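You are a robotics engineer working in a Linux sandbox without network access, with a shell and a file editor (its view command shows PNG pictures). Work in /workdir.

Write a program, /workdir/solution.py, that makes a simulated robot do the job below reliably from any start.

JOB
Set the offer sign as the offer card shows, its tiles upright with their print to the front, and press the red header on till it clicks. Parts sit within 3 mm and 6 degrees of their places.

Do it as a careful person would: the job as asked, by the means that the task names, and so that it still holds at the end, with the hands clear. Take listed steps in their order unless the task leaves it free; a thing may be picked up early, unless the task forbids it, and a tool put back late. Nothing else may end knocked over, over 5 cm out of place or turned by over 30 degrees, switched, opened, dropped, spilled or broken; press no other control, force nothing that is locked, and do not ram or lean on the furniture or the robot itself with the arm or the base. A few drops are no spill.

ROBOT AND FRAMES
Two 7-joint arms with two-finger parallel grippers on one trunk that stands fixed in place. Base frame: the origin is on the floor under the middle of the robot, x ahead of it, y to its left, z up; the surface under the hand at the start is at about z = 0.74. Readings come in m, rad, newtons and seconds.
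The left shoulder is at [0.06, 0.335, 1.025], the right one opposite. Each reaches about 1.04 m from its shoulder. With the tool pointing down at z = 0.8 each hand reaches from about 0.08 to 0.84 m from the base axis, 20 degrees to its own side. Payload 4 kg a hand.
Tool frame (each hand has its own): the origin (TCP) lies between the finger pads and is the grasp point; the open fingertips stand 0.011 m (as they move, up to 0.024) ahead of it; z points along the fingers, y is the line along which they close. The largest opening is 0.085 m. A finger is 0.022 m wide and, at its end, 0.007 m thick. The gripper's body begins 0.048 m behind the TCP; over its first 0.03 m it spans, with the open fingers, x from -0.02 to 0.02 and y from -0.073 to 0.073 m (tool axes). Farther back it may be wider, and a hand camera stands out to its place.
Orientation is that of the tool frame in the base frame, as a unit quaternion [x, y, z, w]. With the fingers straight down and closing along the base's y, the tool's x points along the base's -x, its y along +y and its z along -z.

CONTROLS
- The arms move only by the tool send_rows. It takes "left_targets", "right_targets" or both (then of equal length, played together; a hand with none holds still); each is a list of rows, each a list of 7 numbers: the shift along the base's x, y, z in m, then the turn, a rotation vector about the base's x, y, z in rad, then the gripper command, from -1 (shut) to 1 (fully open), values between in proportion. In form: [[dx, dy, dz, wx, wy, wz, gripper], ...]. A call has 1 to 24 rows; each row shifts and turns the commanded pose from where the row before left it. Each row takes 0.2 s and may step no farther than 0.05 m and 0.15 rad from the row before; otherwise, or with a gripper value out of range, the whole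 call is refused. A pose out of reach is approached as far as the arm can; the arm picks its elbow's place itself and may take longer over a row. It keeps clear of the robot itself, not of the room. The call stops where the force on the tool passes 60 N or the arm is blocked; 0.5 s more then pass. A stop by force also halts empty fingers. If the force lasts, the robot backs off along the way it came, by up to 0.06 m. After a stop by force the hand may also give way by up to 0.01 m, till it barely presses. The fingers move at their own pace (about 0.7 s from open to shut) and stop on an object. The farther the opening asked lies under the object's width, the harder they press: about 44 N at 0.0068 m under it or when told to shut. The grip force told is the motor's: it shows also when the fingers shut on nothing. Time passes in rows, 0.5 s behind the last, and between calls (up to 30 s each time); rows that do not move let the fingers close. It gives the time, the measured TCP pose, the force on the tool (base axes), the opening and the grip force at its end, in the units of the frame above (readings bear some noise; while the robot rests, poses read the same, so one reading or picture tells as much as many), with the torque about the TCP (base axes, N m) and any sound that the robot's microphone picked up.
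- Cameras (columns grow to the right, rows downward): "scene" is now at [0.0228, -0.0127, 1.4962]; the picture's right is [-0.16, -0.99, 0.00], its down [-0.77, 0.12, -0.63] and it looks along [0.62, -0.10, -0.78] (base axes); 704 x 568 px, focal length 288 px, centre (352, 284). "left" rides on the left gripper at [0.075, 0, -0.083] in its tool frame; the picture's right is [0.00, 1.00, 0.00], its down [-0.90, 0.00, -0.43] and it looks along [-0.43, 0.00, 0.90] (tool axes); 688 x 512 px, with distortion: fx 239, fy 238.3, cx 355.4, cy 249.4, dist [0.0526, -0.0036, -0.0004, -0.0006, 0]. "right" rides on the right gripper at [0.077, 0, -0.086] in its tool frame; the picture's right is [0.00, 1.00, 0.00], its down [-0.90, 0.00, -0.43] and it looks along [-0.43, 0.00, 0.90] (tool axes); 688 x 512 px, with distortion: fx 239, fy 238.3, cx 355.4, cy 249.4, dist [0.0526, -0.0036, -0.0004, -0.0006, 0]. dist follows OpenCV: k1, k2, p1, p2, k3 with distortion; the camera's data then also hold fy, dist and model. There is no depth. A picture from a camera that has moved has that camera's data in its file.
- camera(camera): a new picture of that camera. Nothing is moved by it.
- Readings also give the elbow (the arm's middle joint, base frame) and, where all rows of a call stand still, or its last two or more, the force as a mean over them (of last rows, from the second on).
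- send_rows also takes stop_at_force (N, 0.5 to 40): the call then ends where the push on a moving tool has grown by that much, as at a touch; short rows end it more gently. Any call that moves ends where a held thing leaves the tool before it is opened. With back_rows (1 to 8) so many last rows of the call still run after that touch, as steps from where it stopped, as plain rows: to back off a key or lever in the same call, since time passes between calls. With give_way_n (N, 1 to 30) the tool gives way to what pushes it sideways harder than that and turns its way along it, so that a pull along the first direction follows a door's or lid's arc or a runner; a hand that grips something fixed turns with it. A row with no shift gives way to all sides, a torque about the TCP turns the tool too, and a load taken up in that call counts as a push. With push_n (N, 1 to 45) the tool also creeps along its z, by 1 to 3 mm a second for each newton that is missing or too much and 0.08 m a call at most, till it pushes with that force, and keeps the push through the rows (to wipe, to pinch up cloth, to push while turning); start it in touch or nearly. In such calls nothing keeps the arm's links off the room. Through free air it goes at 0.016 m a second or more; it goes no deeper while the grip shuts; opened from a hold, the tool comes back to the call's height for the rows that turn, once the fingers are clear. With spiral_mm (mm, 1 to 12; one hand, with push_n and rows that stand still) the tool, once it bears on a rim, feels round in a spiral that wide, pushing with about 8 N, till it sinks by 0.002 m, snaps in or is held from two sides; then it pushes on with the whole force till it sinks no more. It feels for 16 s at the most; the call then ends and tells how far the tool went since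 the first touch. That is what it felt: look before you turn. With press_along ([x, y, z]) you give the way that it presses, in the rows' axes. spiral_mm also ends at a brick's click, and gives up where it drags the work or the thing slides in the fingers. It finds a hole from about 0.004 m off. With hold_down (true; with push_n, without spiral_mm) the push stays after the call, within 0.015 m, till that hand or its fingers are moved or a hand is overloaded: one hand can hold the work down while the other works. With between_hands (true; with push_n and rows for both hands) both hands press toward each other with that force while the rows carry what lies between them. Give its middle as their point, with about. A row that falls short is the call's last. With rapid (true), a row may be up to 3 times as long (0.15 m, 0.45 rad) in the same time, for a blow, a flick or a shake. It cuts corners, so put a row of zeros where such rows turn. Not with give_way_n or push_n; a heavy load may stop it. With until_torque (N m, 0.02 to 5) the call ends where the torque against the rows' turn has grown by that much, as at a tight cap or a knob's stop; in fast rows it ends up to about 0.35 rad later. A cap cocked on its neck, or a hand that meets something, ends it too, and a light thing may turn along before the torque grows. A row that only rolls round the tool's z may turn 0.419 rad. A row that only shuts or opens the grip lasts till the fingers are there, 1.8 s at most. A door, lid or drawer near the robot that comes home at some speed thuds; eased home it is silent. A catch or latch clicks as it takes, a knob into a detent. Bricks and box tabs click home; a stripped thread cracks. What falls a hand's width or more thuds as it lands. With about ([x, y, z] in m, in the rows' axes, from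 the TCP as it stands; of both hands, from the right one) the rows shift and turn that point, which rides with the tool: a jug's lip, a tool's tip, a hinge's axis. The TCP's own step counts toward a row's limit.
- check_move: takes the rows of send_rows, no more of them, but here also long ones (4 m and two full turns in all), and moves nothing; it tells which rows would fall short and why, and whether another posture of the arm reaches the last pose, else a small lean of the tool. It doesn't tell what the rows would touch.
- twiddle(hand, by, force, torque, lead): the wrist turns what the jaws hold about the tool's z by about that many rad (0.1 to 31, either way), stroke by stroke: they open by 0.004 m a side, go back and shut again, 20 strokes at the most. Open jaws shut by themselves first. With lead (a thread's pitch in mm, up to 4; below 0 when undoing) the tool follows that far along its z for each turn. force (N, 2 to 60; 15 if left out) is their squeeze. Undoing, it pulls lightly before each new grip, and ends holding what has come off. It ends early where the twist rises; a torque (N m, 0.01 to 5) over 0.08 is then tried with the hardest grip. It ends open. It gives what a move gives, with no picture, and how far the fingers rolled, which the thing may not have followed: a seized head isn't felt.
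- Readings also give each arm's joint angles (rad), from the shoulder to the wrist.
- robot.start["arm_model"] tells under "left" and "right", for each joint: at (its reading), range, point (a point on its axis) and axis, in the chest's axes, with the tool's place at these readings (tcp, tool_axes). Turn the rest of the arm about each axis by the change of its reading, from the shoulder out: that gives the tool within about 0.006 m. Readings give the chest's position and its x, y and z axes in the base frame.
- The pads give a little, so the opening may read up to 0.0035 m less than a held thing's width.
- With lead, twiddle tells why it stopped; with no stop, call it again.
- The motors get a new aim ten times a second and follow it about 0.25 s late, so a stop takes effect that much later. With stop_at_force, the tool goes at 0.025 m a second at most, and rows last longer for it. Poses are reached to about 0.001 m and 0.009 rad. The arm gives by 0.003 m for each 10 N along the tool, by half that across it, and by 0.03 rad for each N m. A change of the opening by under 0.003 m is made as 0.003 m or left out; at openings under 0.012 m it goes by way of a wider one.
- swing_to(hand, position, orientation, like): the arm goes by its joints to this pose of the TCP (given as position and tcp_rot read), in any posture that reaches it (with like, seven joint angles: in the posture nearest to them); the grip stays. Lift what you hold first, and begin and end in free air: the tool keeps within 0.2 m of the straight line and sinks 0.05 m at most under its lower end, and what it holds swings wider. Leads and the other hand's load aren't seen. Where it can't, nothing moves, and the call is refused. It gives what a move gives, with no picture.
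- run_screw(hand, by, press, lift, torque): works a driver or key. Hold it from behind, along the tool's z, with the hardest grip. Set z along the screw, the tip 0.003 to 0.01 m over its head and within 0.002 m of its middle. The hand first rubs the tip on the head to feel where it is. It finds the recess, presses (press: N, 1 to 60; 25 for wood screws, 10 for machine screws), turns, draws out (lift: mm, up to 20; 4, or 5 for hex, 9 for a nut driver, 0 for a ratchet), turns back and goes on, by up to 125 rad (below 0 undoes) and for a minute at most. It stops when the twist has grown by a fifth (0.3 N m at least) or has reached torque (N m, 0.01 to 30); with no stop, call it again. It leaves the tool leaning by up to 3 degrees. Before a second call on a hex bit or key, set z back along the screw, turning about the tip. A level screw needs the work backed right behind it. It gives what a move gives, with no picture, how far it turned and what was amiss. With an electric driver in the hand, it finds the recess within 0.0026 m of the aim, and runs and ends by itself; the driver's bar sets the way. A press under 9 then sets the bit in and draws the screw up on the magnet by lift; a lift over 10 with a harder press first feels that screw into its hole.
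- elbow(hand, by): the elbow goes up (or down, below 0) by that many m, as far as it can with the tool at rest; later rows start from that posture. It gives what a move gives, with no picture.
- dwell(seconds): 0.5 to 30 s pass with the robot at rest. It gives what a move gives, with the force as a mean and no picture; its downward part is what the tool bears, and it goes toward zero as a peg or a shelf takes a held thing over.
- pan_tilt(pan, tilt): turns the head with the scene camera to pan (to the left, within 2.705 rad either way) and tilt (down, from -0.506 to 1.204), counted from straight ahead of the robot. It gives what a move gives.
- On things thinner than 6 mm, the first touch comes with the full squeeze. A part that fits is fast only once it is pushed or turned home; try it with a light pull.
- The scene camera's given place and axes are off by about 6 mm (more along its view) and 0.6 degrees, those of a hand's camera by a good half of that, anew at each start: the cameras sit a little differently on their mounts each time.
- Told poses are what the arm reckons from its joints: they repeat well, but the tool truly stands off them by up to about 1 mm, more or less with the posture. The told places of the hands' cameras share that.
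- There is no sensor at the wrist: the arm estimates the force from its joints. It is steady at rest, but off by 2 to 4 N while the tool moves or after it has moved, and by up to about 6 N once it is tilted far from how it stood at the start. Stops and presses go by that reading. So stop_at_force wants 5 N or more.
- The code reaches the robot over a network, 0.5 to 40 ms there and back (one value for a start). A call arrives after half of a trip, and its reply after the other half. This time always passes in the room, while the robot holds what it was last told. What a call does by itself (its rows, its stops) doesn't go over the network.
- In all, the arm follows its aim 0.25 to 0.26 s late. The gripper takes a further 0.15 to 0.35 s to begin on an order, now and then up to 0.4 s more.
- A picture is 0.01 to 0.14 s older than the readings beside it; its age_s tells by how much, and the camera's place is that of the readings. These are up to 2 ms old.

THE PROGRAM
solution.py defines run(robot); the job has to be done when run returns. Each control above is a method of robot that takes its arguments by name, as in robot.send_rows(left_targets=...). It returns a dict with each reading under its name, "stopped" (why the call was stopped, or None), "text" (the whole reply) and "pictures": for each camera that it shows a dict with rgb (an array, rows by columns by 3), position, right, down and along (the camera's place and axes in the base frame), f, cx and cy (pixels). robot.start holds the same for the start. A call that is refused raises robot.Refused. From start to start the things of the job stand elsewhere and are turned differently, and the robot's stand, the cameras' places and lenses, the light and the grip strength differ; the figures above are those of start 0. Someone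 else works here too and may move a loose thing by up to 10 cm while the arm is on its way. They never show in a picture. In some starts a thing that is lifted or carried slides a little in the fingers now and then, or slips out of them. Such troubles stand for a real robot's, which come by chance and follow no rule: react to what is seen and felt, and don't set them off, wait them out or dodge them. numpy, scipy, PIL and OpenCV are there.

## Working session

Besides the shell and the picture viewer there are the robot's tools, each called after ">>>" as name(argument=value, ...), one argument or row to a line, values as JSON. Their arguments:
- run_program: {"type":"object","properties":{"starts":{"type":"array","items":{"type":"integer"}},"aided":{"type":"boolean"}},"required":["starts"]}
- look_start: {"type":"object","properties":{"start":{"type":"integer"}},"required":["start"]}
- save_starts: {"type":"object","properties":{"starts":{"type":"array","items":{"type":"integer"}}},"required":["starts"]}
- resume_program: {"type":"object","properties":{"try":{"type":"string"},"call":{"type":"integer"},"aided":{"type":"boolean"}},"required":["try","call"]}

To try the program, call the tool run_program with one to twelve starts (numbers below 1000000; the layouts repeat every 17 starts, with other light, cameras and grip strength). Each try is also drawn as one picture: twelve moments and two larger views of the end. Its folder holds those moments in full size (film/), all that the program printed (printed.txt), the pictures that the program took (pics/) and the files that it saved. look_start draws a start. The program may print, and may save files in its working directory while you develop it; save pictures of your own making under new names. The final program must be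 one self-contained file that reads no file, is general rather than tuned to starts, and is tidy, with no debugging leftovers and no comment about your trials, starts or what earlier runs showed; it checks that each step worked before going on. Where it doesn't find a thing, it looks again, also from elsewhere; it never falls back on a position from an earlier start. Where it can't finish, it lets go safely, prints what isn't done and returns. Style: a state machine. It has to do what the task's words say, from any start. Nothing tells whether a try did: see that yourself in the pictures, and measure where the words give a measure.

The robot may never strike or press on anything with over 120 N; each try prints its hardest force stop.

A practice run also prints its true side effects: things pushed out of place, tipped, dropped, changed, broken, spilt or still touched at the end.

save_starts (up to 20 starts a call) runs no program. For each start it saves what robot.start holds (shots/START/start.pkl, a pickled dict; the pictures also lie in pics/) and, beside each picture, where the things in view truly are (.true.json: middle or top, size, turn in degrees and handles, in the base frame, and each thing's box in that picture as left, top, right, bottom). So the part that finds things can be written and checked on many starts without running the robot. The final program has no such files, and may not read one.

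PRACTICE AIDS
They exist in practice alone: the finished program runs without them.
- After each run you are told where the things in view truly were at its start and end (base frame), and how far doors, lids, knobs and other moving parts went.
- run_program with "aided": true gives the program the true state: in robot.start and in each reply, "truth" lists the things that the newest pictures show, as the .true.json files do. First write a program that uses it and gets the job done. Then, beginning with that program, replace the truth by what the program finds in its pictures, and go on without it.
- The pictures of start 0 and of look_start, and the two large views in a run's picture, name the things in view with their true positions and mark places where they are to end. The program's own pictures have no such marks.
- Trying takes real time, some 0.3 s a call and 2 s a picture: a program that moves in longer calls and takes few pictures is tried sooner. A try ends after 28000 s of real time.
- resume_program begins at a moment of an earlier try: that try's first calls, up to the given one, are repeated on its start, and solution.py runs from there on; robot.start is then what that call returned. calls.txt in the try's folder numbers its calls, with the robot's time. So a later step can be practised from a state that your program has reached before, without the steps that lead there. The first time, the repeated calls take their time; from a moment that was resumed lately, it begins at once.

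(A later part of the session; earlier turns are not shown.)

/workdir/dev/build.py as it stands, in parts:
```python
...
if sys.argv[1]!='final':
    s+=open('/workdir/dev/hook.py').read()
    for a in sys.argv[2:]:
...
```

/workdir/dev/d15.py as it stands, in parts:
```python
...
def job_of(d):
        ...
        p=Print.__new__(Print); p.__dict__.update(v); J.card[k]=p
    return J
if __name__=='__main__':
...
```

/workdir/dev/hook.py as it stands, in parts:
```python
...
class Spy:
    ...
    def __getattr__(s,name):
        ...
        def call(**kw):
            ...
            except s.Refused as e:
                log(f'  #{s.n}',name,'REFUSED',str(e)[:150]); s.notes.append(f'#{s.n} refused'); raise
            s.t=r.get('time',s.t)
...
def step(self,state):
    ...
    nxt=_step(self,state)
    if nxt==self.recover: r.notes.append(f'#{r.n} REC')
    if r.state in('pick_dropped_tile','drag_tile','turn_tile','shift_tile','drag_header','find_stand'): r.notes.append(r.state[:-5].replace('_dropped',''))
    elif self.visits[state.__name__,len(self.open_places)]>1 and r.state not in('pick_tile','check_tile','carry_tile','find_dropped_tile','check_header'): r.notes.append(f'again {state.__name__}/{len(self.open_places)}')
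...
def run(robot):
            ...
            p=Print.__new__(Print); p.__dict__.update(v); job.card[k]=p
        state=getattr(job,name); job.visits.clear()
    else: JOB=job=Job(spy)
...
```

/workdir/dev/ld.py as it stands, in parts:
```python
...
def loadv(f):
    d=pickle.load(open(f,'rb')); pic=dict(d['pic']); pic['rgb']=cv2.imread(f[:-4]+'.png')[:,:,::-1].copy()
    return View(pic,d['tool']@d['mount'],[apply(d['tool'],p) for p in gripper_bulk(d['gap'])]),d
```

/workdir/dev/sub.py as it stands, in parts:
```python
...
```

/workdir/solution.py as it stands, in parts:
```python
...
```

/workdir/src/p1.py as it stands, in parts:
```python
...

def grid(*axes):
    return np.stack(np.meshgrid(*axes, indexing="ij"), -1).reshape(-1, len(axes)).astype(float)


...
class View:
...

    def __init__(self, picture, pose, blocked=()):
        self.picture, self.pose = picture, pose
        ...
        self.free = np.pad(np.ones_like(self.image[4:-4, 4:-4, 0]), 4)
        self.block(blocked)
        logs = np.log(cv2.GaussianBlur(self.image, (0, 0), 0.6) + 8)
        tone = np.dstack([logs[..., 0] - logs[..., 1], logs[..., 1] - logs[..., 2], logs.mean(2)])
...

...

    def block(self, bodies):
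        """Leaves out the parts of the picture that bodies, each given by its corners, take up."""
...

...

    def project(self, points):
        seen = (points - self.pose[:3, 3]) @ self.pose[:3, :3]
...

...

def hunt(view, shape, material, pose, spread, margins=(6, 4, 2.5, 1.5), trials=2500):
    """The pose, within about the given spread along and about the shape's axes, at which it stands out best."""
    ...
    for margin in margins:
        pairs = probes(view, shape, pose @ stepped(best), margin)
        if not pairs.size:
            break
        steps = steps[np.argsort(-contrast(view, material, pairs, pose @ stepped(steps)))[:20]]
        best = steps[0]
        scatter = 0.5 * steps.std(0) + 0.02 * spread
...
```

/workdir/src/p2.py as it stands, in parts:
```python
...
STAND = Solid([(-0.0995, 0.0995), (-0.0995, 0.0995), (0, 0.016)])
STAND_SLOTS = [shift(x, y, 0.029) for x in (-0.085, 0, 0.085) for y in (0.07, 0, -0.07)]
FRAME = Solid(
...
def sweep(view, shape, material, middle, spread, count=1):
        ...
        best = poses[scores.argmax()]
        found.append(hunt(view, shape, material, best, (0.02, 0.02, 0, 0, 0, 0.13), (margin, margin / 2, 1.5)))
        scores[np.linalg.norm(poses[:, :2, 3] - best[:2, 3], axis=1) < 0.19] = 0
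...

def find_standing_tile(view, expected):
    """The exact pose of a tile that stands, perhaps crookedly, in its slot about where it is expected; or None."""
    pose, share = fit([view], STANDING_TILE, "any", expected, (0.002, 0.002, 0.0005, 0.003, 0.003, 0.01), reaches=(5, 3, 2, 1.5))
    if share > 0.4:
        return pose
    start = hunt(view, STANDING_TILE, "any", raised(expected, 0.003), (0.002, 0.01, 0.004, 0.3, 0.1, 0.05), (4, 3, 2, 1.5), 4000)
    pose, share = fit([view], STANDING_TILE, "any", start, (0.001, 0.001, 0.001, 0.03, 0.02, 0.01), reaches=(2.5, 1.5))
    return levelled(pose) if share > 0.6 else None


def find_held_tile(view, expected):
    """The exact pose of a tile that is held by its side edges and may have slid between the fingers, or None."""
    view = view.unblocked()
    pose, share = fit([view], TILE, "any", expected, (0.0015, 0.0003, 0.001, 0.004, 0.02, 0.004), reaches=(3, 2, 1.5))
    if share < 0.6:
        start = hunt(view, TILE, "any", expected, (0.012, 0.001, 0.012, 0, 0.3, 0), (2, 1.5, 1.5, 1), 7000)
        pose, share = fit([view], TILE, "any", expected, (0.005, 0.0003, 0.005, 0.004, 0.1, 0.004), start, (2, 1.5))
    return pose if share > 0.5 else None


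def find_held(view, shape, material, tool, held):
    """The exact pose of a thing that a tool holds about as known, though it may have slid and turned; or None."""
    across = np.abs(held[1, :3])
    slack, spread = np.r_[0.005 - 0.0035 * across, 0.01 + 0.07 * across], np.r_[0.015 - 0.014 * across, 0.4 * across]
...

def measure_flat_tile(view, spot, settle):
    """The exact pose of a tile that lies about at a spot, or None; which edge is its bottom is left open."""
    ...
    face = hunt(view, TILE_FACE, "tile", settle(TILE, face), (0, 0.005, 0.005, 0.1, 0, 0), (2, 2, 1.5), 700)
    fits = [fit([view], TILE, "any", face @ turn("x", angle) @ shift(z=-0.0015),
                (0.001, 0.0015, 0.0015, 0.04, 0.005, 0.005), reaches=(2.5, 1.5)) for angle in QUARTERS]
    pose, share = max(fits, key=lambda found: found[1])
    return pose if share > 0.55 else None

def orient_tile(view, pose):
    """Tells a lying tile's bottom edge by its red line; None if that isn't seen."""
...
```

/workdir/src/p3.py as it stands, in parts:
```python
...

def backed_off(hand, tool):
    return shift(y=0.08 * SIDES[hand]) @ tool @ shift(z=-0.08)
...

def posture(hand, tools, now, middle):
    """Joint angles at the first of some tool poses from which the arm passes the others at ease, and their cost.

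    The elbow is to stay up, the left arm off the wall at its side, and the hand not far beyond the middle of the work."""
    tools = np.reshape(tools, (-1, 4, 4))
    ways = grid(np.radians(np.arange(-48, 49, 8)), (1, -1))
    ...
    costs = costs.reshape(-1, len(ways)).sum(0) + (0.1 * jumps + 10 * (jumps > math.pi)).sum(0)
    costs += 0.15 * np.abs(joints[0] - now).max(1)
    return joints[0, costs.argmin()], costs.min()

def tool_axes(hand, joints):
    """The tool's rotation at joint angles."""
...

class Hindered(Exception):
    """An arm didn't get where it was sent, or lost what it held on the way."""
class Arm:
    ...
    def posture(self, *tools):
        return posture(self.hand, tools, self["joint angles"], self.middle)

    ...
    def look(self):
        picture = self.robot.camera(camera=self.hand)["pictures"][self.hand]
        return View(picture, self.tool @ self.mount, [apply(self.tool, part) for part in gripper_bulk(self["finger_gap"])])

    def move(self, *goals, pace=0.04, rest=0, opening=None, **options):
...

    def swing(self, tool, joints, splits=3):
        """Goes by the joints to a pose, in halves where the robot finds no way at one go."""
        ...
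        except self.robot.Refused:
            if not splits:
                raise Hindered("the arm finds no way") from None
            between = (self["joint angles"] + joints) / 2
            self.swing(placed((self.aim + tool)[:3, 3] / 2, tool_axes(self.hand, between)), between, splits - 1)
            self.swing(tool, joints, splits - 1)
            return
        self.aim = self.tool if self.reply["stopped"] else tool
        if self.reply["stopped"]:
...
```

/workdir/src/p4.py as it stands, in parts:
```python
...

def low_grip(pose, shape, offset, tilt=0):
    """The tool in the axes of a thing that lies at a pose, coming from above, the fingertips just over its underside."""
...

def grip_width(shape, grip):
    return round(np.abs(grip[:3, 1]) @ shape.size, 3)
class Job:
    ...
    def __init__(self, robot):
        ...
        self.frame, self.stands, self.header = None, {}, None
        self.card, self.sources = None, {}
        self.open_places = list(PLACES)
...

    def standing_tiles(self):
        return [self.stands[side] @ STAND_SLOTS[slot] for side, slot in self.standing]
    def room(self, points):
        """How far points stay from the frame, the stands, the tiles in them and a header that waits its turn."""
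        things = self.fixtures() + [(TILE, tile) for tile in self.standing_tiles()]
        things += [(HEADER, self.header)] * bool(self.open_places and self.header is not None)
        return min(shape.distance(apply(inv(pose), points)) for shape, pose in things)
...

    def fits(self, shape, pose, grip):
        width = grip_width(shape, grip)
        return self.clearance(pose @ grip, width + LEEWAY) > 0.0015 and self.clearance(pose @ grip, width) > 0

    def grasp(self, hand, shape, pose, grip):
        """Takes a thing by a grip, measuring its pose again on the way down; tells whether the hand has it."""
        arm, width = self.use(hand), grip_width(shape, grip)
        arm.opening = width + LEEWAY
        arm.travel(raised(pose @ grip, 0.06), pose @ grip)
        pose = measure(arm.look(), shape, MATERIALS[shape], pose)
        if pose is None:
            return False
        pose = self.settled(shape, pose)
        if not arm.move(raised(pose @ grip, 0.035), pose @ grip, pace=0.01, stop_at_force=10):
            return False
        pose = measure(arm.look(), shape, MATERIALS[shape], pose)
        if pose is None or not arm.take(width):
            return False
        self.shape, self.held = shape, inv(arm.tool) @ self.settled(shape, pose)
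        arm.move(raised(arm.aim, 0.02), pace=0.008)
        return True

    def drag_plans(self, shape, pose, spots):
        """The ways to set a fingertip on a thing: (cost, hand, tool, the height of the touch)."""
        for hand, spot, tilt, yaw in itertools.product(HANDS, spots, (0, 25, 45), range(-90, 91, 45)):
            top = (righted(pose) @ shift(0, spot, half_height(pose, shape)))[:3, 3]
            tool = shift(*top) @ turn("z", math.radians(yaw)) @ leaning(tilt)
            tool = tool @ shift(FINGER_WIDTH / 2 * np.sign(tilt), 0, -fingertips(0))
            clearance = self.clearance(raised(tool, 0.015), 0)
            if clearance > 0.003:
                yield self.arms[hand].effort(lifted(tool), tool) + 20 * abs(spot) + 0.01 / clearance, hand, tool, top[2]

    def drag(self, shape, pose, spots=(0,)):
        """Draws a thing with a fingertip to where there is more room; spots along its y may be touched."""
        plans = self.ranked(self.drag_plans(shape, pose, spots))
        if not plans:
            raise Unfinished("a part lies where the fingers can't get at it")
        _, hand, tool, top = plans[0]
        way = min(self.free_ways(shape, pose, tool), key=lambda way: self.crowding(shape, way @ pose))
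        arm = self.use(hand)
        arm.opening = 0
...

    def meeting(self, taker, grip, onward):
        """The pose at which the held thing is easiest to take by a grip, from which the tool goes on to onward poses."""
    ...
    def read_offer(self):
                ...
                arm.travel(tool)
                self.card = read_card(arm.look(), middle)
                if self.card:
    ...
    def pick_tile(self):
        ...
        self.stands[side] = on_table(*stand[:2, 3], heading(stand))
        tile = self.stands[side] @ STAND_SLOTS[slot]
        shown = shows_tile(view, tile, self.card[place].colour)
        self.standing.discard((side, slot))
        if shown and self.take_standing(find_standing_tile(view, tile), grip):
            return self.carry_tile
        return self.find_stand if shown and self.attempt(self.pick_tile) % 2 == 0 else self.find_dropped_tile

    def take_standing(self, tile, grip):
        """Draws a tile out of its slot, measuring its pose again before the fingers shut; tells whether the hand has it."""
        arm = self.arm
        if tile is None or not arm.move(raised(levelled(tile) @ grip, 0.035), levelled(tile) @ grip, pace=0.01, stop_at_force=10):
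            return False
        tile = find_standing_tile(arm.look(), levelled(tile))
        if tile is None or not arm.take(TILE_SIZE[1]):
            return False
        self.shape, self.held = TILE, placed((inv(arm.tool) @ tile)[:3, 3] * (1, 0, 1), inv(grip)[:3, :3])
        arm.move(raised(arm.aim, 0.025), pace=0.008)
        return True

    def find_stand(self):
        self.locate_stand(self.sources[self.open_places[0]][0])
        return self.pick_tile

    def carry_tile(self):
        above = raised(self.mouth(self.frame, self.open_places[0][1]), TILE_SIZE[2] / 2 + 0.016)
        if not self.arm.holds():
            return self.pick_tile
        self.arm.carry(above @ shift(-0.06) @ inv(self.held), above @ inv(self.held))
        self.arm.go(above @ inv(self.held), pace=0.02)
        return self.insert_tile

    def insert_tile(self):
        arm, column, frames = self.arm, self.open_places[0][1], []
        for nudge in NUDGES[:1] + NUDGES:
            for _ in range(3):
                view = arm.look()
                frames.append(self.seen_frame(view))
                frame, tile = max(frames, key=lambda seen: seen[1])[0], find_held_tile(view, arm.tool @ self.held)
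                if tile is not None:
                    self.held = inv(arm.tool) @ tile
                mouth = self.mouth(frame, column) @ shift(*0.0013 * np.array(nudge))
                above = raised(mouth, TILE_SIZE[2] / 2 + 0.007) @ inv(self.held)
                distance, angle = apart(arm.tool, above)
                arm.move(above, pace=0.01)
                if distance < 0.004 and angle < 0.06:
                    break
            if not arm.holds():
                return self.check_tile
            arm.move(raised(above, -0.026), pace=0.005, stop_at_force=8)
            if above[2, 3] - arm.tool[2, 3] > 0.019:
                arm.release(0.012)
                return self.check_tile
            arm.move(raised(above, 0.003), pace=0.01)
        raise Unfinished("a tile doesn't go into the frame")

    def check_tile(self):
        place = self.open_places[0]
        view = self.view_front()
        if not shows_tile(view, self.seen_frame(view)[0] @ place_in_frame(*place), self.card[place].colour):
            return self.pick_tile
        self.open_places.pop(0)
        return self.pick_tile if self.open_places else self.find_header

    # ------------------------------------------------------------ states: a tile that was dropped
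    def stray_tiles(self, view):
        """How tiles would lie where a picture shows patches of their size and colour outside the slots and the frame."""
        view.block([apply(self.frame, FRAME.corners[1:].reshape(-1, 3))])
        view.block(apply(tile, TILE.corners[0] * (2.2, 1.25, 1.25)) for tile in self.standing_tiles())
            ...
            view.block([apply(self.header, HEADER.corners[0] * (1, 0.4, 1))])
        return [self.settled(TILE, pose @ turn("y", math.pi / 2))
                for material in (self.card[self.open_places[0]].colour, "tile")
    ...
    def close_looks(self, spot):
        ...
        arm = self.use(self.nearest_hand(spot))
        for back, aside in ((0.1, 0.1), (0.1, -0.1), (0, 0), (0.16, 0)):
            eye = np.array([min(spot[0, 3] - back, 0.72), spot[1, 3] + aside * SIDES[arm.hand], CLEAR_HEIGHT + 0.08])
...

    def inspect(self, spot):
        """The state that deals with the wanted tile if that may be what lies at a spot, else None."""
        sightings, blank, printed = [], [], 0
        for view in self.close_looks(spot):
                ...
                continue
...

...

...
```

View /workdir/pics/a.png

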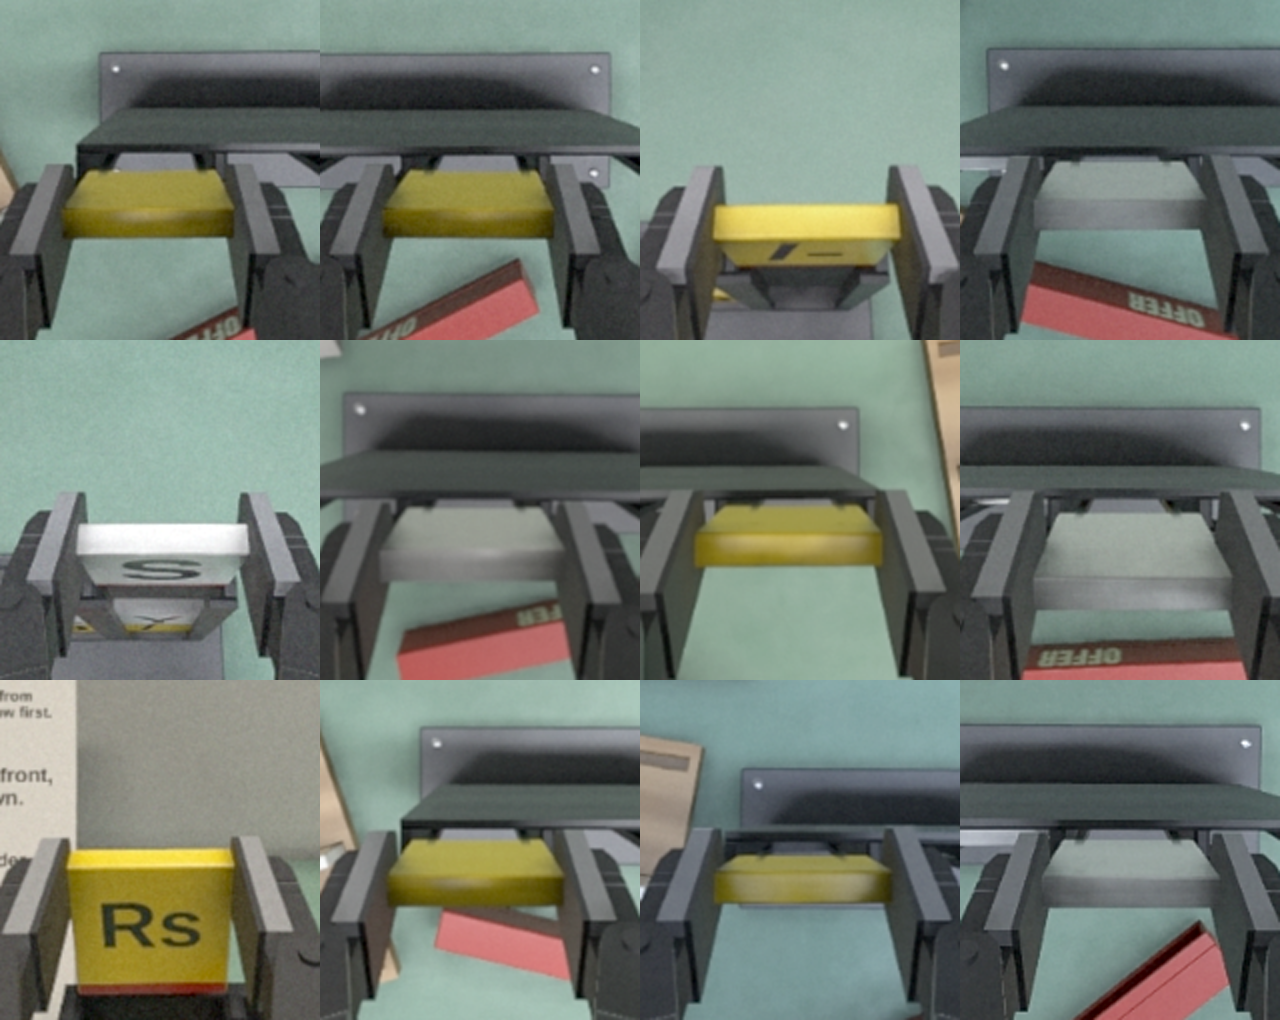

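```bash
cd /workdir && cp -r src dev/src_022 && cat > dev/e10.py <<'EOF'
import sys,re; sys.path.insert(0,'dev')
from sub import *
# ---- p1
between(P1,"    def block(self, bodies):","    def project(self, points):",'''    def without(self, bodies):
        """The same view less the parts that bodies, each given by its corners, take up."""
        view = copy.copy(self)
        view.free = self.free.copy()
        for corners in bodies:
            hull = cv2.convexHull(np.clip(self.project(corners), -3000, 3000).astype(np.int32))
            cv2.fillConvexPoly(view.free, hull, 0)
        return view

    def whole(self):
        """The same view with no part of it left out."""
        view = copy.copy(self)
        view.free = np.pad(np.ones_like(self.free)[4:-4, 4:-4], 4)
        return view

''')
sub(P1,("def __init__(self, picture, pose, blocked=()):","def __init__(self, picture, pose):"),("        self.block(blocked)\n",""),
("def hunt(view, shape,","def hunt(views, shape,"),
('''        pairs = probes(view, shape, pose @ stepped(best), margin)
        if not pairs.size:
            break
        steps = steps[np.argsort(-contrast(view, material, pairs, pose @ stepped(steps)))[:20]]
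''','''        probed = [(view, probes(view, shape, pose @ stepped(best), margin)) for view in views]
        scores = [contrast(view, material, pairs, pose @ stepped(steps)) for view, pairs in probed if pairs.size]
        if not scores:
            break
        steps = steps[np.argsort(-sum(scores))[:20]]
'''),
('''def grid(*axes):''','''def slid(pose, seen):
    """A pose shifted and turned on the level to where its thing is seen."""
    angle = Rotation.from_matrix(seen[:3, :3] @ pose[:3, :3].T).as_rotvec()[2]
    return placed((*seen[:2, 3], pose[2, 3]), (turn("z", angle) @ pose)[:3, :3])


def crossing(starts, through):
    """The point nearest to lines, each from a start through a point."""
    ways = unit(through - starts)
    across = np.eye(3) - 0.999 * ways[:, :, None] * ways[:, None]
    return np.linalg.solve(across.sum(0), (across @ through[:, :, None]).sum(0)[:, 0])


def grid(*axes):'''))
for f in (P2,P3,P4):
    s=open(f).read(); s=s.replace("hunt(view, ","hunt([view], "); open(f,'w').write(s)
# ---- p2
between(P2,"def find_standing_tile(view, expected):","def find_held(view",'''def find_standing_tile(view, expected):
    """The exact pose of a tile that stands, perhaps crookedly, about where expected, or None; and how well it shows."""
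    pose, share = fit([view], STANDING_TILE, "any", expected, (0.002, 0.002, 0.0005, 0.003, 0.003, 0.01), reaches=(5, 3, 2, 1.5))
    if share > 0.4:
        return pose, share
    start = hunt([view], STANDING_TILE, "any", raised(expected, 0.003), (0.002, 0.01, 0.004, 0.3, 0.1, 0.05), (4, 3, 2, 1.5))
    pose, share = fit([view], STANDING_TILE, "any", start, (0.001, 0.001, 0.001, 0.03, 0.02, 0.01), reaches=(2.5, 1.5))
    return levelled(pose) if share > 0.6 else None, 0.0


def find_held_tile(view, expected):
    """The exact pose of a tile that the viewing hand holds by its side edges and that may have slid, or None."""
    view = view.whole()
    pose, share = fit([view], TILE, "any", expected, (0.0015, 0.0003, 0.001, 0.004, 0.02, 0.004), reaches=(3, 2, 1.5))
    if share < 0.6:
        start = hunt([view], TILE, "any", expected, (0.012, 0.001, 0.012, 0, 0.3, 0), (2, 1.5, 1.5, 1), 7000)
        moved, better = fit([view], TILE, "any", expected, (0.005, 0.0003, 0.005, 0.004, 0.1, 0.004), start, (2, 1.5))
        if better > max(0.6, share + 0.2):
            return moved
    return pose if share > 0.5 else None


''')
sub(P2,('''def orient_tile(view, pose):''','''def measure_leaning_tile(views, middle):
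    """The pose of a tile that rests in any way about a point, its upper face taken for its front; and how well it shows."""
    angles = np.radians(grid(range(0, 360, 15), range(0, 91, 10), range(-45, 45, 15)))
    poses = np.array([placed(middle, axes) for axes in Rotation.from_euler("ZYX", angles).as_matrix()])
    rim = np.array([(0, y, z) for y, z in grid(range(-2, 3), range(-2, 3)) / 2 if max(abs(y), abs(z)) == 1])
    scores = sum(contrast(view, "tile", np.array([0.016 * rim, 0.03 * rim]), poses) for view in views)
    fits = []
    for pose in poses[np.argsort(-scores)[:40:10]]:
        pose = hunt(views, TILE, "tile", pose, (0.01, 0.01, 0.01, 0.4, 0.4, 0.4), (4, 3, 2, 2), 1500)
        fits.append(fit(views, TILE, "any", pose, (0.003, 0.003, 0.003, 0.1, 0.1, 0.1), reaches=(3, 2, 1.5)))
    pose, share = max(fits, key=lambda found: found[1])
    return pose if pose[2, 0] < 0 else pose @ turn("z", math.pi), share


def orient_tile(view, pose):'''),
('''STAND_SLOTS =''','''CARD = Solid([(-0.07, 0.15), (-0.25, 0.25), (-0.13, 0.15)])
STAND_SLOTS ='''))
# ---- p3
sub(P3,("def posture(hand, tools, now, middle):","def posture(hand, tools, now, middle, loaded):"),
("costs += 0.15 * np.abs(joints[0] - now).max(1)","costs += (0.8 if loaded else 0.15) * np.abs(joints[0] - now).max(1)"),
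('''The elbow is to stay up, the left arm off the wall at its side, and the hand not far beyond the middle of the work."""''',
'''The elbow is to stay up, the left arm off the wall at its side, and the hand not far beyond the middle of the work.
    The joints are to stay near where they are now, above all with a load."""'''),
('self["joint angles"], self.middle)','self["joint angles"], self.middle, self.holds())'),
('''        return View(picture, self.tool @ self.mount, [apply(self.tool, part) for part in gripper_bulk(self["finger_gap"])])
''','''        return View(picture, self.tool @ self.mount).without(apply(self.tool, part) for part in gripper_bulk(self["finger_gap"]))
'''),
('''            if not splits:
                raise Hindered("the arm finds no way") from None
            between = (self["joint angles"] + joints) / 2
            self.swing(placed((self.aim + tool)[:3, 3] / 2, tool_axes(self.hand, between)), between, splits - 1)
            self.swing(tool, joints, splits - 1)
            return
''','''            if not splits:
                return self.go(tool)
            between = (self["joint angles"] + joints) / 2
            halfway = tool_at(self.hand, between)
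            self.swing(raised(halfway, max(0, min(self.aim[2, 3], tool[2, 3]) - halfway[2, 3])), between, splits - 1)
            return self.swing(tool, joints, splits - 1)
'''),("def swing(self, tool, joints, splits=3):","def swing(self, tool, joints, splits=2):"),
('''def backed_off(hand, tool):''','''def poised(tool):
    return raised(tool @ shift(z=-0.035), 0.03)


def backed_off(hand, tool):'''))
between(P3,"def tool_axes(hand, joints):","class Hindered",'''def tool_at(hand, joints):
    """The tool's pose at joint angles."""
    angles, pose = JOINT_SIGNS[hand] * joints, shift(*SHOULDERS[hand])
    for (roll, bend), length in zip(angles[:6].reshape(3, 2), (UPPER_ARM, FOREARM, WRIST_TO_TOOL)):
        pose = pose @ turn("z", roll) @ turn("y", bend) @ shift(z=length)
    return pose @ turn("z", angles[6] + math.pi)


''')
# ---- p4
between(P4,"def low_grip(","def grip_width",'''def low_grip(shape, axes, tilt=0):
    """The tool in a thing's axes, coming down the z of other axes, the fingertips just over the thing's underside."""
    grip = axes @ shift(z=0.001 - np.abs(axes[:3, 2]) @ shape.size / 2) @ leaning(tilt)
    return grip @ shift(FINGER_WIDTH / 2 * np.sign(tilt), 0, -fingertips(grip_width(shape, grip)))


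''')
sub(P4,("self.card, self.sources = None, {}","self.card, self.card_place, self.sources = None, None, {}"),
('''        """How far points stay from the frame, the stands, the tiles in them and a header that waits its turn."""
        things = self.fixtures() + [(TILE, tile) for tile in self.standing_tiles()]
''','''        """How far points stay from the frame, the card, the stands, the tiles in them and a header that waits its turn."""
        things = self.fixtures() + [(CARD, self.card_place)] + [(TILE, tile) for tile in self.standing_tiles()]
'''),
("self.card = read_card(arm.look(), middle)","self.card, self.card_place = read_card(arm.look(), middle), shift(*middle)"),
("grip = low_grip(header, HEADER, shift(y=-0.025 * side) @ turn(\"z\", -side * math.pi / 2))",
 "grip = low_grip(HEADER, inv(header) @ righted(header) @ shift(y=-0.025 * side) @ turn(\"z\", -side * math.pi / 2))"))
between(P4,"    def fits(self, shape, pose, grip):","    def meeting(",'''    def fits(self, shape, pose, grip):
        tool, width = pose @ grip, grip_width(shape, grip)
        return (self.clearance(tool, width + LEEWAY) > 0.0015 and self.clearance(tool, width) > 0
                and self.clearance(poised(tool), width + LEEWAY) > 0.01)

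    def grasp(self, hand, shape, pose, grip):
        """Takes a thing by a grip, measuring its pose again on the way down; tells whether the hand has it."""
        arm, width = self.use(hand), grip_width(shape, grip)
        arm.opening = width + LEEWAY
        arm.travel(poised(pose @ grip), pose @ grip)
        seen = measure(arm.look(), shape, MATERIALS[shape], pose)
        if seen is None:
            return False
        pose = slid(pose, seen)
        if not arm.move(poised(pose @ grip), pose @ grip, pace=0.01, stop_at_force=10):
            arm.move(poised(arm.aim))
            return False
        seen = measure(arm.look(), shape, MATERIALS[shape], pose)
        if arm.take(width):
            self.shape, self.held = shape, inv(arm.tool) @ (pose if seen is None else slid(pose, seen))
        arm.move(raised(arm.aim, 0.004), poised(arm.aim), pace=0.01)
        return arm.holds()

    def drag_plans(self, shape, pose, spots):
        """The ways to set a fingertip on a thing: (cost, hand, tool, the height of the touch)."""
        for spot, tilt, yaw, spin in itertools.product(spots, (0, 25, 45), range(-180, 180, 45), QUARTERS):
            top = (righted(pose) @ shift(0, spot, half_height(pose, shape)))[:3, 3]
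            tool = shift(*top) @ turn("z", math.radians(yaw)) @ leaning(tilt) @ turn("z", spin)
            tool = tool @ shift(*np.sign(tool[2, :2].round(3)) * (FINGER_WIDTH / 2, 0.007), -fingertips(0))
            clearance = self.clearance(raised(tool, 0.015), 0)
            for hand in HANDS if clearance > 0.003 and (tilt or not spin) else ():
                yield self.arms[hand].effort(lifted(tool), tool) + 20 * abs(spot) + 0.01 / clearance, hand, tool, top[2]

    def drag(self, shape, pose, spots=(0,)):
        """Draws a thing with a fingertip to where there is more room; spots along its y may be touched."""
        plans = self.ranked(self.drag_plans(shape, pose, spots))
        if not plans:
            raise Unfinished("a part lies where the fingers can't get at it")
        _, hand, tool, top = plans[0]
        arm = self.use(hand)
        way = min(self.free_ways(shape, pose, tool), key=lambda way: self.crowding(shape, way @ pose))
        arm.opening = 0
        arm.travel(poised(raised(tool, 0.015)), tool, way @ tool)
        arm.move(raised(tool, 0.02), pace=0.01, stop_at_force=6)
        if not arm.move(raised(tool, self.support(pose[None, :3, 3])[0] + 0.003 - top), pace=0.004, stop_at_force=6):
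            arm.move(way @ arm.aim, pace=0.006, push_n=12, press_along=[0, 0, -1])
        arm.move(raised(arm.tool, 0.01), poised(raised(arm.tool, 0.015)))

    def free_ways(self, shape, pose, tool):
        """The level shifts on which neither a thing nor the hand on it comes nearer to anything than it may."""
        least = min(self.room(apply(pose, shape.points)), 0) - 0.002
        yield shift()
        for angle in np.arange(16) * math.pi / 8:
            for length in np.arange(1, 11) * 0.015:
                way = shift(length * math.cos(angle), length * math.sin(angle))
                if (self.room(apply(way @ pose, shape.points)) < least or self.clearance(raised(way @ tool, 0.005), 0) < 0.003
                        or self.arm.effort(way @ tool) > 12):
                    break
                yield way

''')
between(P4,"        tile = self.stands[side] @ STAND_SLOTS[slot]\n        shown","    def find_stand(self):",'''        tile = self.stands[side] @ STAND_SLOTS[slot]
        found, share = find_standing_tile(view, tile)
        if share < 0.8 and not shows_tile(view, tile, self.card[place].colour):
            return self.find_dropped_tile
        self.standing.discard((side, slot))
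        if self.take_standing(found, grip):
            return self.carry_tile
        return self.find_dropped_tile if self.attempt(self.pick_tile) % 2 else self.find_stand

    def take_standing(self, tile, grip):
        """Draws a tile out of its slot, measuring its pose again before the fingers shut; tells whether the hand has it."""
        arm = self.arm
        if tile is None or not arm.move(raised(levelled(tile) @ grip, 0.035), levelled(tile) @ grip, pace=0.01, stop_at_force=10):
            return False
        tile = find_standing_tile(arm.look(), levelled(tile))[0]
        if tile is None or not arm.take(TILE_SIZE[1]):
            return False
        self.shape, self.held = TILE, placed((inv(arm.tool) @ tile)[:3, 3] * (1, 0, 1), inv(grip)[:3, :3])
        arm.move(raised(arm.aim, 0.025), pace=0.008)
        return True

''')
between(P4,"    def carry_tile(self):","    def check_tile(self):",'''    def carry_tile(self):
        """Brings the tile to its column by way of the frame's front."""
        arm = self.arm
        if not arm.holds():
            return self.pick_tile
        above = raised(self.mouth(self.frame, self.open_places[0][1]), TILE_SIZE[2] / 2 + 0.016) @ inv(self.held)
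        before = shift(-0.1) @ above
        if arm.aim[0, 3] > before[0, 3]:
            arm.go(lifted(arm.aim), shift(before[0, 3] - arm.aim[0, 3]) @ lifted(arm.aim))
        arm.carry(before, above)
        arm.go(above, pace=0.025)
        return self.insert_tile

    def insert_tile(self):
        arm, column, attempt, frames = self.arm, self.open_places[0][1], self.attempt(self.insert_tile), []
        for nudge in NUDGES[:1 + 2 * attempt]:
            for _ in range(3):
                view = arm.look()
                frames.append(self.seen_frame(view))
                frame, tile = max(frames, key=lambda seen: seen[1])[0], find_held_tile(view, arm.tool @ self.held)
                if tile is not None:
                    self.held = inv(arm.tool) @ tile
                mouth = self.mouth(frame, column) @ shift(*0.0013 * np.array(nudge))
                above = raised(mouth, TILE_SIZE[2] / 2 + 0.007) @ inv(self.held)
                distance, angle = apart(arm.tool, above)
                arm.move(above, pace=0.01)
                if distance < 0.004 and angle < 0.06:
                    break
            if not arm.holds():
                return self.check_tile
            arm.move(raised(above, -0.026), pace=0.005, stop_at_force=8)
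            if not arm.holds():
                return self.check_tile
            if above[2, 3] - arm.tool[2, 3] > 0.019:
                arm.release(0.012)
                return self.check_tile
            arm.move(raised(above, 0.003), pace=0.01)
        return self.examine_tile if attempt % 4 < 3 else self.shift_tile

    def examine_tile(self):
        """The other hand's camera looks from the side how a tile that didn't go in sits in the fingers."""
        arm, other = self.arm, self.arms[OTHER[self.arm.hand]]
        tile = self.frame @ shift(-0.12, 0.05 * SIDES[arm.hand], 0.26)
        arm.go(lifted(arm.aim), tile @ inv(self.held))
        eye = tile @ shift(-0.06 - 0.02 * self.attempt(self.examine_tile), 0.15 * SIDES[other.hand], 0.06)
        tool = other.vantage(eye[:3, 3], apply(tile, TILE.corners[0]))
        if tool is not None:
            other.travel(backed_off(other.hand, tool), tool)
            other.go(tool)
            view = other.look()
            other.go(backed_off(other.hand, tool))
            self.park(other)
            self.check_held(view)
        return self.carry_tile

''')
between(P4,"        view.block([apply(self.frame, FRAME.corners[1:]","        return [self.settled(TILE, pose @",'''        known = [apply(self.frame, FRAME.corners[1:].reshape(-1, 3))]
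        known += [apply(tile, TILE.corners[0] * (2.2, 1.25, 1.25)) for tile in self.standing_tiles()]
        if self.header is not None:
            known.append(apply(self.header, HEADER.corners[0] * (1, 0.4, 1)))
        view = view.without(known)
''')
between(P4,"    def inspect(self, spot):","    def drag_tile(self):",'''    def inspect(self, spot):
        """The state that deals with the wanted tile if that may be what rests at a spot, else None."""
        views, spots = [], []
        for view in self.close_looks(spot):
            near = min(self.stray_tiles(view), key=lambda near: apart(near, spot)[0], default=None)
            if near is not None and apart(near, spot)[0] < 0.04:
                views, spots = views + [view], spots + [near]
        tile = self.resting_pose(views, spots) if views else None
        if tile is None:
            self.dropped = spots[-1] if len(spots) > 2 else None
            return None if self.dropped is None else self.drag_tile
        prints = []
        for view in views:
            seen = measure(view, TILE, "any", tile)
            upright = None if seen is None else orient_tile(view, seen)
            if upright is not None:
                likeness = read_tile(view, upright).likeness(self.card[self.open_places[0]])
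                prints.append((likeness, slid(tile @ turn("x", quarter_about_x(inv(tile) @ upright)), upright)))
        likeness, self.dropped = max(prints, key=lambda seen: seen[0], default=(0, tile))
        self.face_up = bool(prints)
        wanted = likeness > 0.87 - 0.02 * self.attempt(self.find_dropped_tile)
        return self.pick_dropped_tile if wanted or not prints else None

    def resting_pose(self, views, spots):
        """The pose, lying or leaning, that best explains a tile which pictures show at spots; or None."""
        flats = [measure_flat_tile(view, spot, self.settled) for view, spot in zip(views, spots)]
        fits = [fit(views, TILE, "any", flat, (0.001, 0.002, 0.002, 0.04, 0.005, 0.005), reaches=(3, 2, 1.5))
                for flat in flats if flat is not None]
        fits = [(self.settled(TILE, pose), share + 0.1) for pose, share in fits]
        if len(views) > 1:
            eyes, middles = np.array([view.pose for view in views]), np.array(spots)
            fits.append(measure_leaning_tile(views, crossing(eyes[:, :3, 3], middles[:, :3, 3])))
        tile, share = max(fits, key=lambda found: found[1], default=(None, 0))
        return tile if share > 0.5 else None

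    def tile_plans(self, tile):
        """The ways to take up a tile that rests at a pose: (cost, hand, grip, the state that follows)."""
        above, flat = raised(self.mouth(self.frame, self.open_places[0][1]), 0.04), tile[2, 0] < -0.999
        face = turn("y", -math.pi / 2)
        for hand, arm in self.arms.items():
            if self.face_up and flat:
                grip = low_grip(TILE, face @ shift(0.014))
                cost = arm.effort(lifted(tile @ grip), tile @ grip) + arm.effort(withdrawn(above @ grip), above @ grip)
                yield cost, hand, grip, self.carry_tile
            for angle, tilt in itertools.product(QUARTERS, (0, 20, -20, 38, -38, 60, -60)):
                tool = tile @ low_grip(TILE, face @ turn("z", angle), tilt)
                effort = arm.effort(lifted(tool), tool) + abs(tilt) / 20
                for lift, along in ((0, 0), (0, -0.01), (0, 0.01), (0.0015, 0), (0.003, 0)):
                    grip = low_grip(TILE, face @ turn("z", angle) @ shift(along, 0, lift), tilt)
                    if flat and not (self.face_up or tilt or lift or along):
                        yield effort, hand, grip, self.turn_tile
                    else:
                        yield effort + 3 + 800 * lift + 50 * abs(along), hand, grip, self.shift_tile

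    def pick_dropped_tile(self):
        for _, hand, grip, onward in self.ranked(self.tile_plans(self.dropped)):
            if self.fits(TILE, self.dropped, grip):
                if self.grasp(hand, TILE, self.dropped, grip):
                    return onward
                return self.drag_tile if self.attempt(self.pick_dropped_tile) % 2 else self.find_dropped_tile
        return self.drag_tile

''')
sub(P4,('''        if not arm.move(raised(touch, -0.006), pace=0.004, stop_at_force=8):
            for _ in range(16):
                if arm.clicked or np.linalg.norm(arm["force"]) > 51 or touch[2, 3] - arm.tool[2, 3] > 0.008:
                    break
                arm.push(0.003)
            self.pressed = arm.clicked or (np.linalg.norm(arm["force"]) > 48 and self.attempt(self.press_header) > 0)
''','''        arm.move(raised(touch, -0.006), pace=0.004, stop_at_force=8)
        for _ in range(16):
            if arm.clicked or np.linalg.norm(arm["force"]) > 51 or touch[2, 3] - arm.tool[2, 3] > 0.008:
                break
            arm.push(0.003)
        self.pressed = arm.clicked or (np.linalg.norm(arm["force"]) > 48 and self.attempt(self.press_header) > 0)
'''),
('''            seen = measure(view, TILE, "any", tile)
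            upright = None if seen is None else orient_tile(view, seen)
            if upright is not None:
                likeness = read_tile(view, upright).likeness(self.card[self.open_places[0]])
                prints.append((likeness, slid(tile @ turn("x", quarter_about_x(inv(tile) @ upright)), upright)))
''','''            seen = measure(view, TILE, "any", tile)
            upright = None if seen is None else orient_tile(view, seen)
            if upright is not None:
                likeness = read_tile(view, upright).likeness(self.card[self.open_places[0]])
                prints.append((likeness, tile @ inv(seen) @ upright))
'''))
EOF
python3 dev/e10.py && sed -i "s/return View(pic,d\['tool'\]@d\['mount'\],\[apply(d\['tool'\],p) for p in gripper_bulk(d\['gap'\])\]),d/return View(pic,d['tool']@d['mount']).without([apply(d['tool'],p) for p in gripper_bulk(d['gap'])]),d/" dev/ld.py && cat > dev/d26.py <<'EOF'
# offline inspect: groups of close looks
import sys; sys.path.insert(0,'/workdir/dev')
from d15 import *
import re
ims=[]
def groups(run):
    out=[];cur=[]
    for f in sorted(glob.glob(f'runs/{run}/v*.pkl')):
        if 'find_dropped' in f: cur.append(f)
        elif cur: out.append(cur); cur=[]
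    return out+([cur] if cur else [])
for a in sys.argv[1:]:
    run,_,nums=a.partition(':')
    fs=[glob.glob(f'runs/{run}/v{n}_*.pkl')[0] for n in nums.split(',')]
    L=[loadv(f) for f in fs]; J=job_of(L[-1][1]); spot=J.stray_tiles(L[-1][0])[0]
    J.close_looks=lambda s:[v for v,d in L]
    t=time.time(); st=J.inspect(spot); T=J.dropped
    print(a,st and st.__name__,J.face_up,None if T is None else (T[:3,3].round(4),(-T[:3,0]).round(2),T[:3,2].round(2)),round(time.time()-t,1))
    if T is not None: ims+=[draw(v,[(TILE,T)],3,.8,(240,240)) for v,d in L]+[np.zeros((240,240,3),np.uint8)]*(4-len(L))
sheet(ims,4)
EOF
python3 dev/d26.py 022_start38:210,214,217,221 022_start40:220,224,228
```

```text
022_start38:210,214,217,221 pick_dropped_tile True (array([0.6484, 0.0784, 0.7711]), array([-0.93, -0.01,  0.36]), array([ 0.36, -0.  ,  0.93])) 0.9
022_start40:220,224,228 pick_dropped_tile False (array([0.7311, 0.0628, 0.7569]), array([ 0.66, -0.04,  0.75]), array([-0.74,  0.1 ,  0.66])) 0.6
```

View /workdir/pics/a.png

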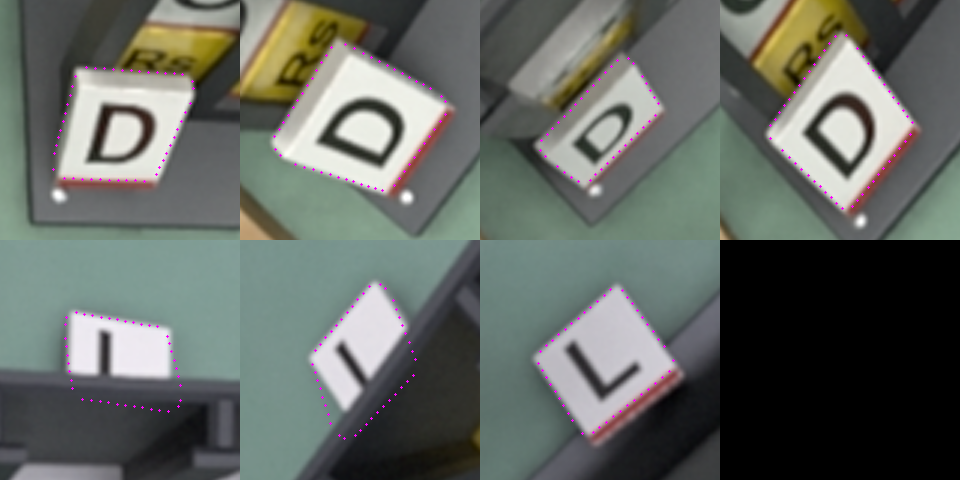

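```bash
cd /workdir && cat > dev/e11.py <<'EOF'
import sys,re; sys.path.insert(0,'dev')
from sub import *
sub(P2,('''        fits.append(fit(views, TILE, "any", pose, (0.003, 0.003, 0.003, 0.1, 0.1, 0.1), reaches=(3, 2, 1.5)))
''','''        fits += [fit(views, TILE, "any", guess, (0.003, 0.002, 0.002, 0.1, 0.1, 0.1), reaches=(2.5, 1.5))
                 for guess in with_red_line(pose)]
'''),
('''    fits = [fit([view], TILE, "any", face @ turn("x", angle) @ shift(z=-0.0015),
                (0.001, 0.0015, 0.0015, 0.04, 0.005, 0.005), reaches=(2.5, 1.5)) for angle in QUARTERS]
''','''    fits = [fit([view], TILE, "any", guess, (0.001, 0.0015, 0.0015, 0.04, 0.005, 0.005), reaches=(2.5, 1.5))
            for guess in with_red_line(face)]
'''),
('''def measure_flat_tile(''','''def with_red_line(face):
    """The poses that a tile may have if the bright part of its face is at a pose, the red line at one of its edges."""
    return [face @ turn("x", angle) @ shift(z=-0.0015) for angle in QUARTERS]


def measure_flat_tile('''),
('''STAND_SLOTS =''','''STAND_SLOTS ='''))
sub(P4,('''        known = [apply(self.frame, FRAME.corners[1:].reshape(-1, 3))]
        known += [apply(tile, TILE.corners[0] * (2.2, 1.25, 1.25)) for tile in self.standing_tiles()]
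''','''        known = [self.uprights()] + [apply(tile, TILE.corners[0] * (2.2, 1.25, 1.25)) for tile in self.standing_tiles()]
'''),
('''    def standing_tiles(self):''','''    def uprights(self):
        """The corners of the frame without its plate."""
        return apply(self.frame, FRAME.corners[1:].reshape(-1, 3))

    def standing_tiles(self):'''),
("((0.1, 0.1), (0.1, -0.1), (0, 0), (0.16, 0)):","((0.1, 0.1), (0.1, -0.1), (0, 0), (0.16, 0), (0, 0.16), (0, -0.16)):"),
('''                views, spots = views + [view], spots + [near]
''','''                behind = view.pose[0, 3] < self.frame[0, 3] < near[0, 3]
                views.append(view.without([self.uprights()] * int(behind)))
                spots.append(near)
            if len(views) == 4:
                break
'''))
EOF
python3 dev/e11.py && sed -i "s/    return J$/    J.__dict__.setdefault('card_place',shift(J.frame[0,3]+.22,J.frame[1,3]+.3,TABLE+.13))\n    return J/" dev/d15.py && python3 dev/d26.py 022_start38:210,214,217,221 022_start40:220,224,228; for r in 021_start0 021_start1 021_start2 021_start4; do echo $r $(ls runs/$r/v*find_dropped*.pkl | sed -E 's/.*\/v([0-9]+)_.*/\1/'); done
```

```text
022_start38:210,214,217,221 pick_dropped_tile True (array([0.6484, 0.0784, 0.7712]), array([-0.93, -0.01,  0.36]), array([0.36, 0.  , 0.93])) 1.3
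022_start40:220,224,228 pick_dropped_tile True (array([0.7274, 0.0631, 0.7483]), array([ 0.2 , -0.02,  0.98]), array([ 0.97, -0.09, -0.21])) 0.9
021_start0
021_start1
021_start2 084 087 091 095 099 146 149 154 201 204 207 211 215 218 222 226 230 234 237 241 244 248 312 317 321 333 338 342 362 367 371 375 379 385 390
021_start4 051 054 057 060 064 070 074 077 081 115 120 168 171 217 220 223 227 231 240 243 247 251 255 292 297 342 345 348 351 355 359 362 365 369 372 376 382 385 388 391 395 399 403 416 419 422 425 429 433 436 439 443 446 449 455 458 461 464 468 472 476 489 492 495 498 501 505 508 511 515 518 522 528 531 534 537 541 545 549 562 565 568 571 575 579 582 585 589 592 595 601 604 607 610 614 618 622 635 638 641 644 647 651 654 657 661 664 667 673 676 679 682 686 690 694 707 710 713 716 720 724 727 730 734 737 740 746 749 752 755 759 763 767 780 783 786 789 793 797 800 803 807 810 814 820 823 826 829 833 837 841ls: cannot access 'runs/021_start0/v*find_dropped*.pkl': No such file or directory
ls: cannot access 'runs/021_start1/v*find_dropped*.pkl': No such file or directory
```

```bash
cd /workdir && python3 dev/d26.py 021_start2:087,091,095,099 021_start2:149,154 021_start2:317,321 021_start4:054,057,060,064 021_start4:220,223,227,231 2>&1 | tail; python3 - <<'EOF'
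import sys; sys.path.insert(0,'/workdir/dev')
from sub import *
sub('/workdir/dev/hook.py',("        state=getattr(job,name); job.visits.clear()","        state=getattr(job,name); job.visits.clear(); job.__dict__.setdefault('card_place',shift(job.frame[0,3]+.22,job.frame[1,3]+.3,TABLE+.13))"),
("    if nxt==self.recover: r.notes.append(f'#{r.n} REC')","    if nxt==self.recover: r.notes.append(f'#{r.n} REC')\n    if r.state=='find_dropped_tile' and self.dropped is not None: log('    dropped',self.dropped[:3,3],-self.dropped[:3,0].round(2),self.face_up)"),
("'drag_header','find_stand')","'drag_header','find_stand','examine_tile')"),
("log(f'  #{s.n}',name,'REFUSED',str(e)[:150]); s.notes.append(f'#{s.n} refused'); raise","log(f'  #{s.n}',name,'REFUSED',str(e)[:50],np.round(kw.get('like',[]),1),np.round(kw.get('position',[]),2)); s.notes.append(f'#{s.n} refused'); s.n-=1; raise"))
open('/workdir/dev/x6.py','w').write('''def stop(job,nxt):
    job.__dict__.setdefault('n0',len(job.open_places))
    if len(job.open_places)<job.n0: raise SystemExit
    return nxt
DIVERT=stop
''')
EOF
python3 dev/build.py dev dev/x6.py resume=runs/022_start38/s203_find_dropped_tile.pkl
```

```text
021_start2:087,091,095,099 pick_dropped_tile False (array([0.4578, 0.2685, 0.744 ]), array([ 0., -0.,  1.]), array([ 0.4 , -0.92, -0.  ])) 1.4
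021_start2:149,154 pick_dropped_tile True (array([ 0.4669, -0.0588,  0.744 ]), array([0., 0., 1.]), array([ 1.  ,  0.01, -0.  ])) 0.6
021_start2:317,321 pick_dropped_tile False (array([ 0.5432, -0.2445,  0.76  ]), array([-0.,  0.,  1.]), array([-0.08,  1.  , -0.  ])) 0.6
Traceback (most recent call last):
  File "/workdir/dev/d26.py", line 15, in <module>
    L=[loadv(f) for f in fs]; J=job_of(L[-1][1]); spot=J.stray_tiles(L[-1][0])[0]
                                                       ~~~~~~~~~~~~~~~~~~~~~~~^^^
IndexError: list index out of range
resume at call 203 find_dropped_tile
1699 lines
```

>>> resume_program(
  try="022_start38",
  call=203,
)

```text
start 38: the program ran to its end; ended at 676 s after 180 calls; force stops 0; side effects: none; picture: runs/024_start38/film.png
truly, at the start (base frame, m): letter n tile middle [0.581, 0.329, 0.769], turned -98.0 degrees; figure seven tile middle [0.571, 0.26, 0.769], turned -98.0 degrees; letter s tile middle [0.562, 0.19, 0.769], turned -98.0 degrees; stroke tile middle [0.665, 0.317, 0.769], turned -98.0 degrees; letter d tile middle [0.646, 0.179, 0.769], turned -98.0 degrees; letter l tile middle [0.749, 0.306, 0.769], turned -98.0 degrees; letter p tile middle [0.593, -0.231, 0.769], turned -81.0 degrees; letter y tile middle [0.604, -0.3, 0.769], turned -81.0 degrees; rupee tile middle [0.614, -0.37, 0.769], turned -81.0 degrees; letter i tile middle [0.677, -0.218, 0.769], turned -81.0 degrees; figure nine tile middle [0.688, -0.287, 0.769], turned -81.0 degrees; letter o tile middle [0.698, -0.357, 0.769], turned -81.0 degrees; red sign header middle [0.493, -0.023, 0.759], turned -125.0 degrees; figure six tile middle [0.656, 0.248, 0.769], turned -98.0 degrees
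truly, at the end (base frame, m): letter n tile middle [0.67, 0.016, 0.831], turned -90.0 degrees; figure seven tile middle [0.67, 0.016, 0.785], turned -90.0 degrees; letter s tile middle [0.562, 0.19, 0.769], turned -98.0 degrees; stroke tile middle [0.67, -0.087, 0.785], turned -90.0 degrees; letter d tile middle [0.67, 0.067, 0.877], turned -90.0 degrees; letter l tile middle [0.67, -0.036, 0.831], turned -90.0 degrees; letter p tile middle [0.593, -0.231, 0.769], turned -81.0 degrees; letter y tile middle [0.67, -0.087, 0.831], turned -90.0 degrees; rupee tile middle [0.67, 0.067, 0.785], turned -90.0 degrees; letter i tile middle [0.677, -0.218, 0.769], turned -81.0 degrees; figure nine tile middle [0.67, -0.036, 0.785], turned -90.0 degrees; letter o tile middle [0.67, 0.068, 0.831], turned -90.0 degrees; red sign header middle [0.493, -0.023, 0.759], turned -125.0 degrees; figure six tile middle [0.656, 0.248, 0.769], turned -98.0 degrees; tile stand middle [0.656, 0.248, 0.748], turned -98.0 degrees; red bumper middle [0.57, -0.54, 0.751], turned -90.0 degrees
t 675.8 calls 367 elb 0.324 cpu 11 pick; shift; pick; #264 refused; #264 refused; #264 refused; #265 refused; #265 REC; #266 refused; #266 refused; #266 refused; #266 REC; #269 recover: the force on; again recover/4; pick; #309 refused; #309 refused; #309 refused; #310 refused; #310 REC; #311 refused; #311 refused; #311 refused; #311 REC; again recover/4; #312 refused; #315 recover: the force on; again recover/4; pick; #354 refused
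```

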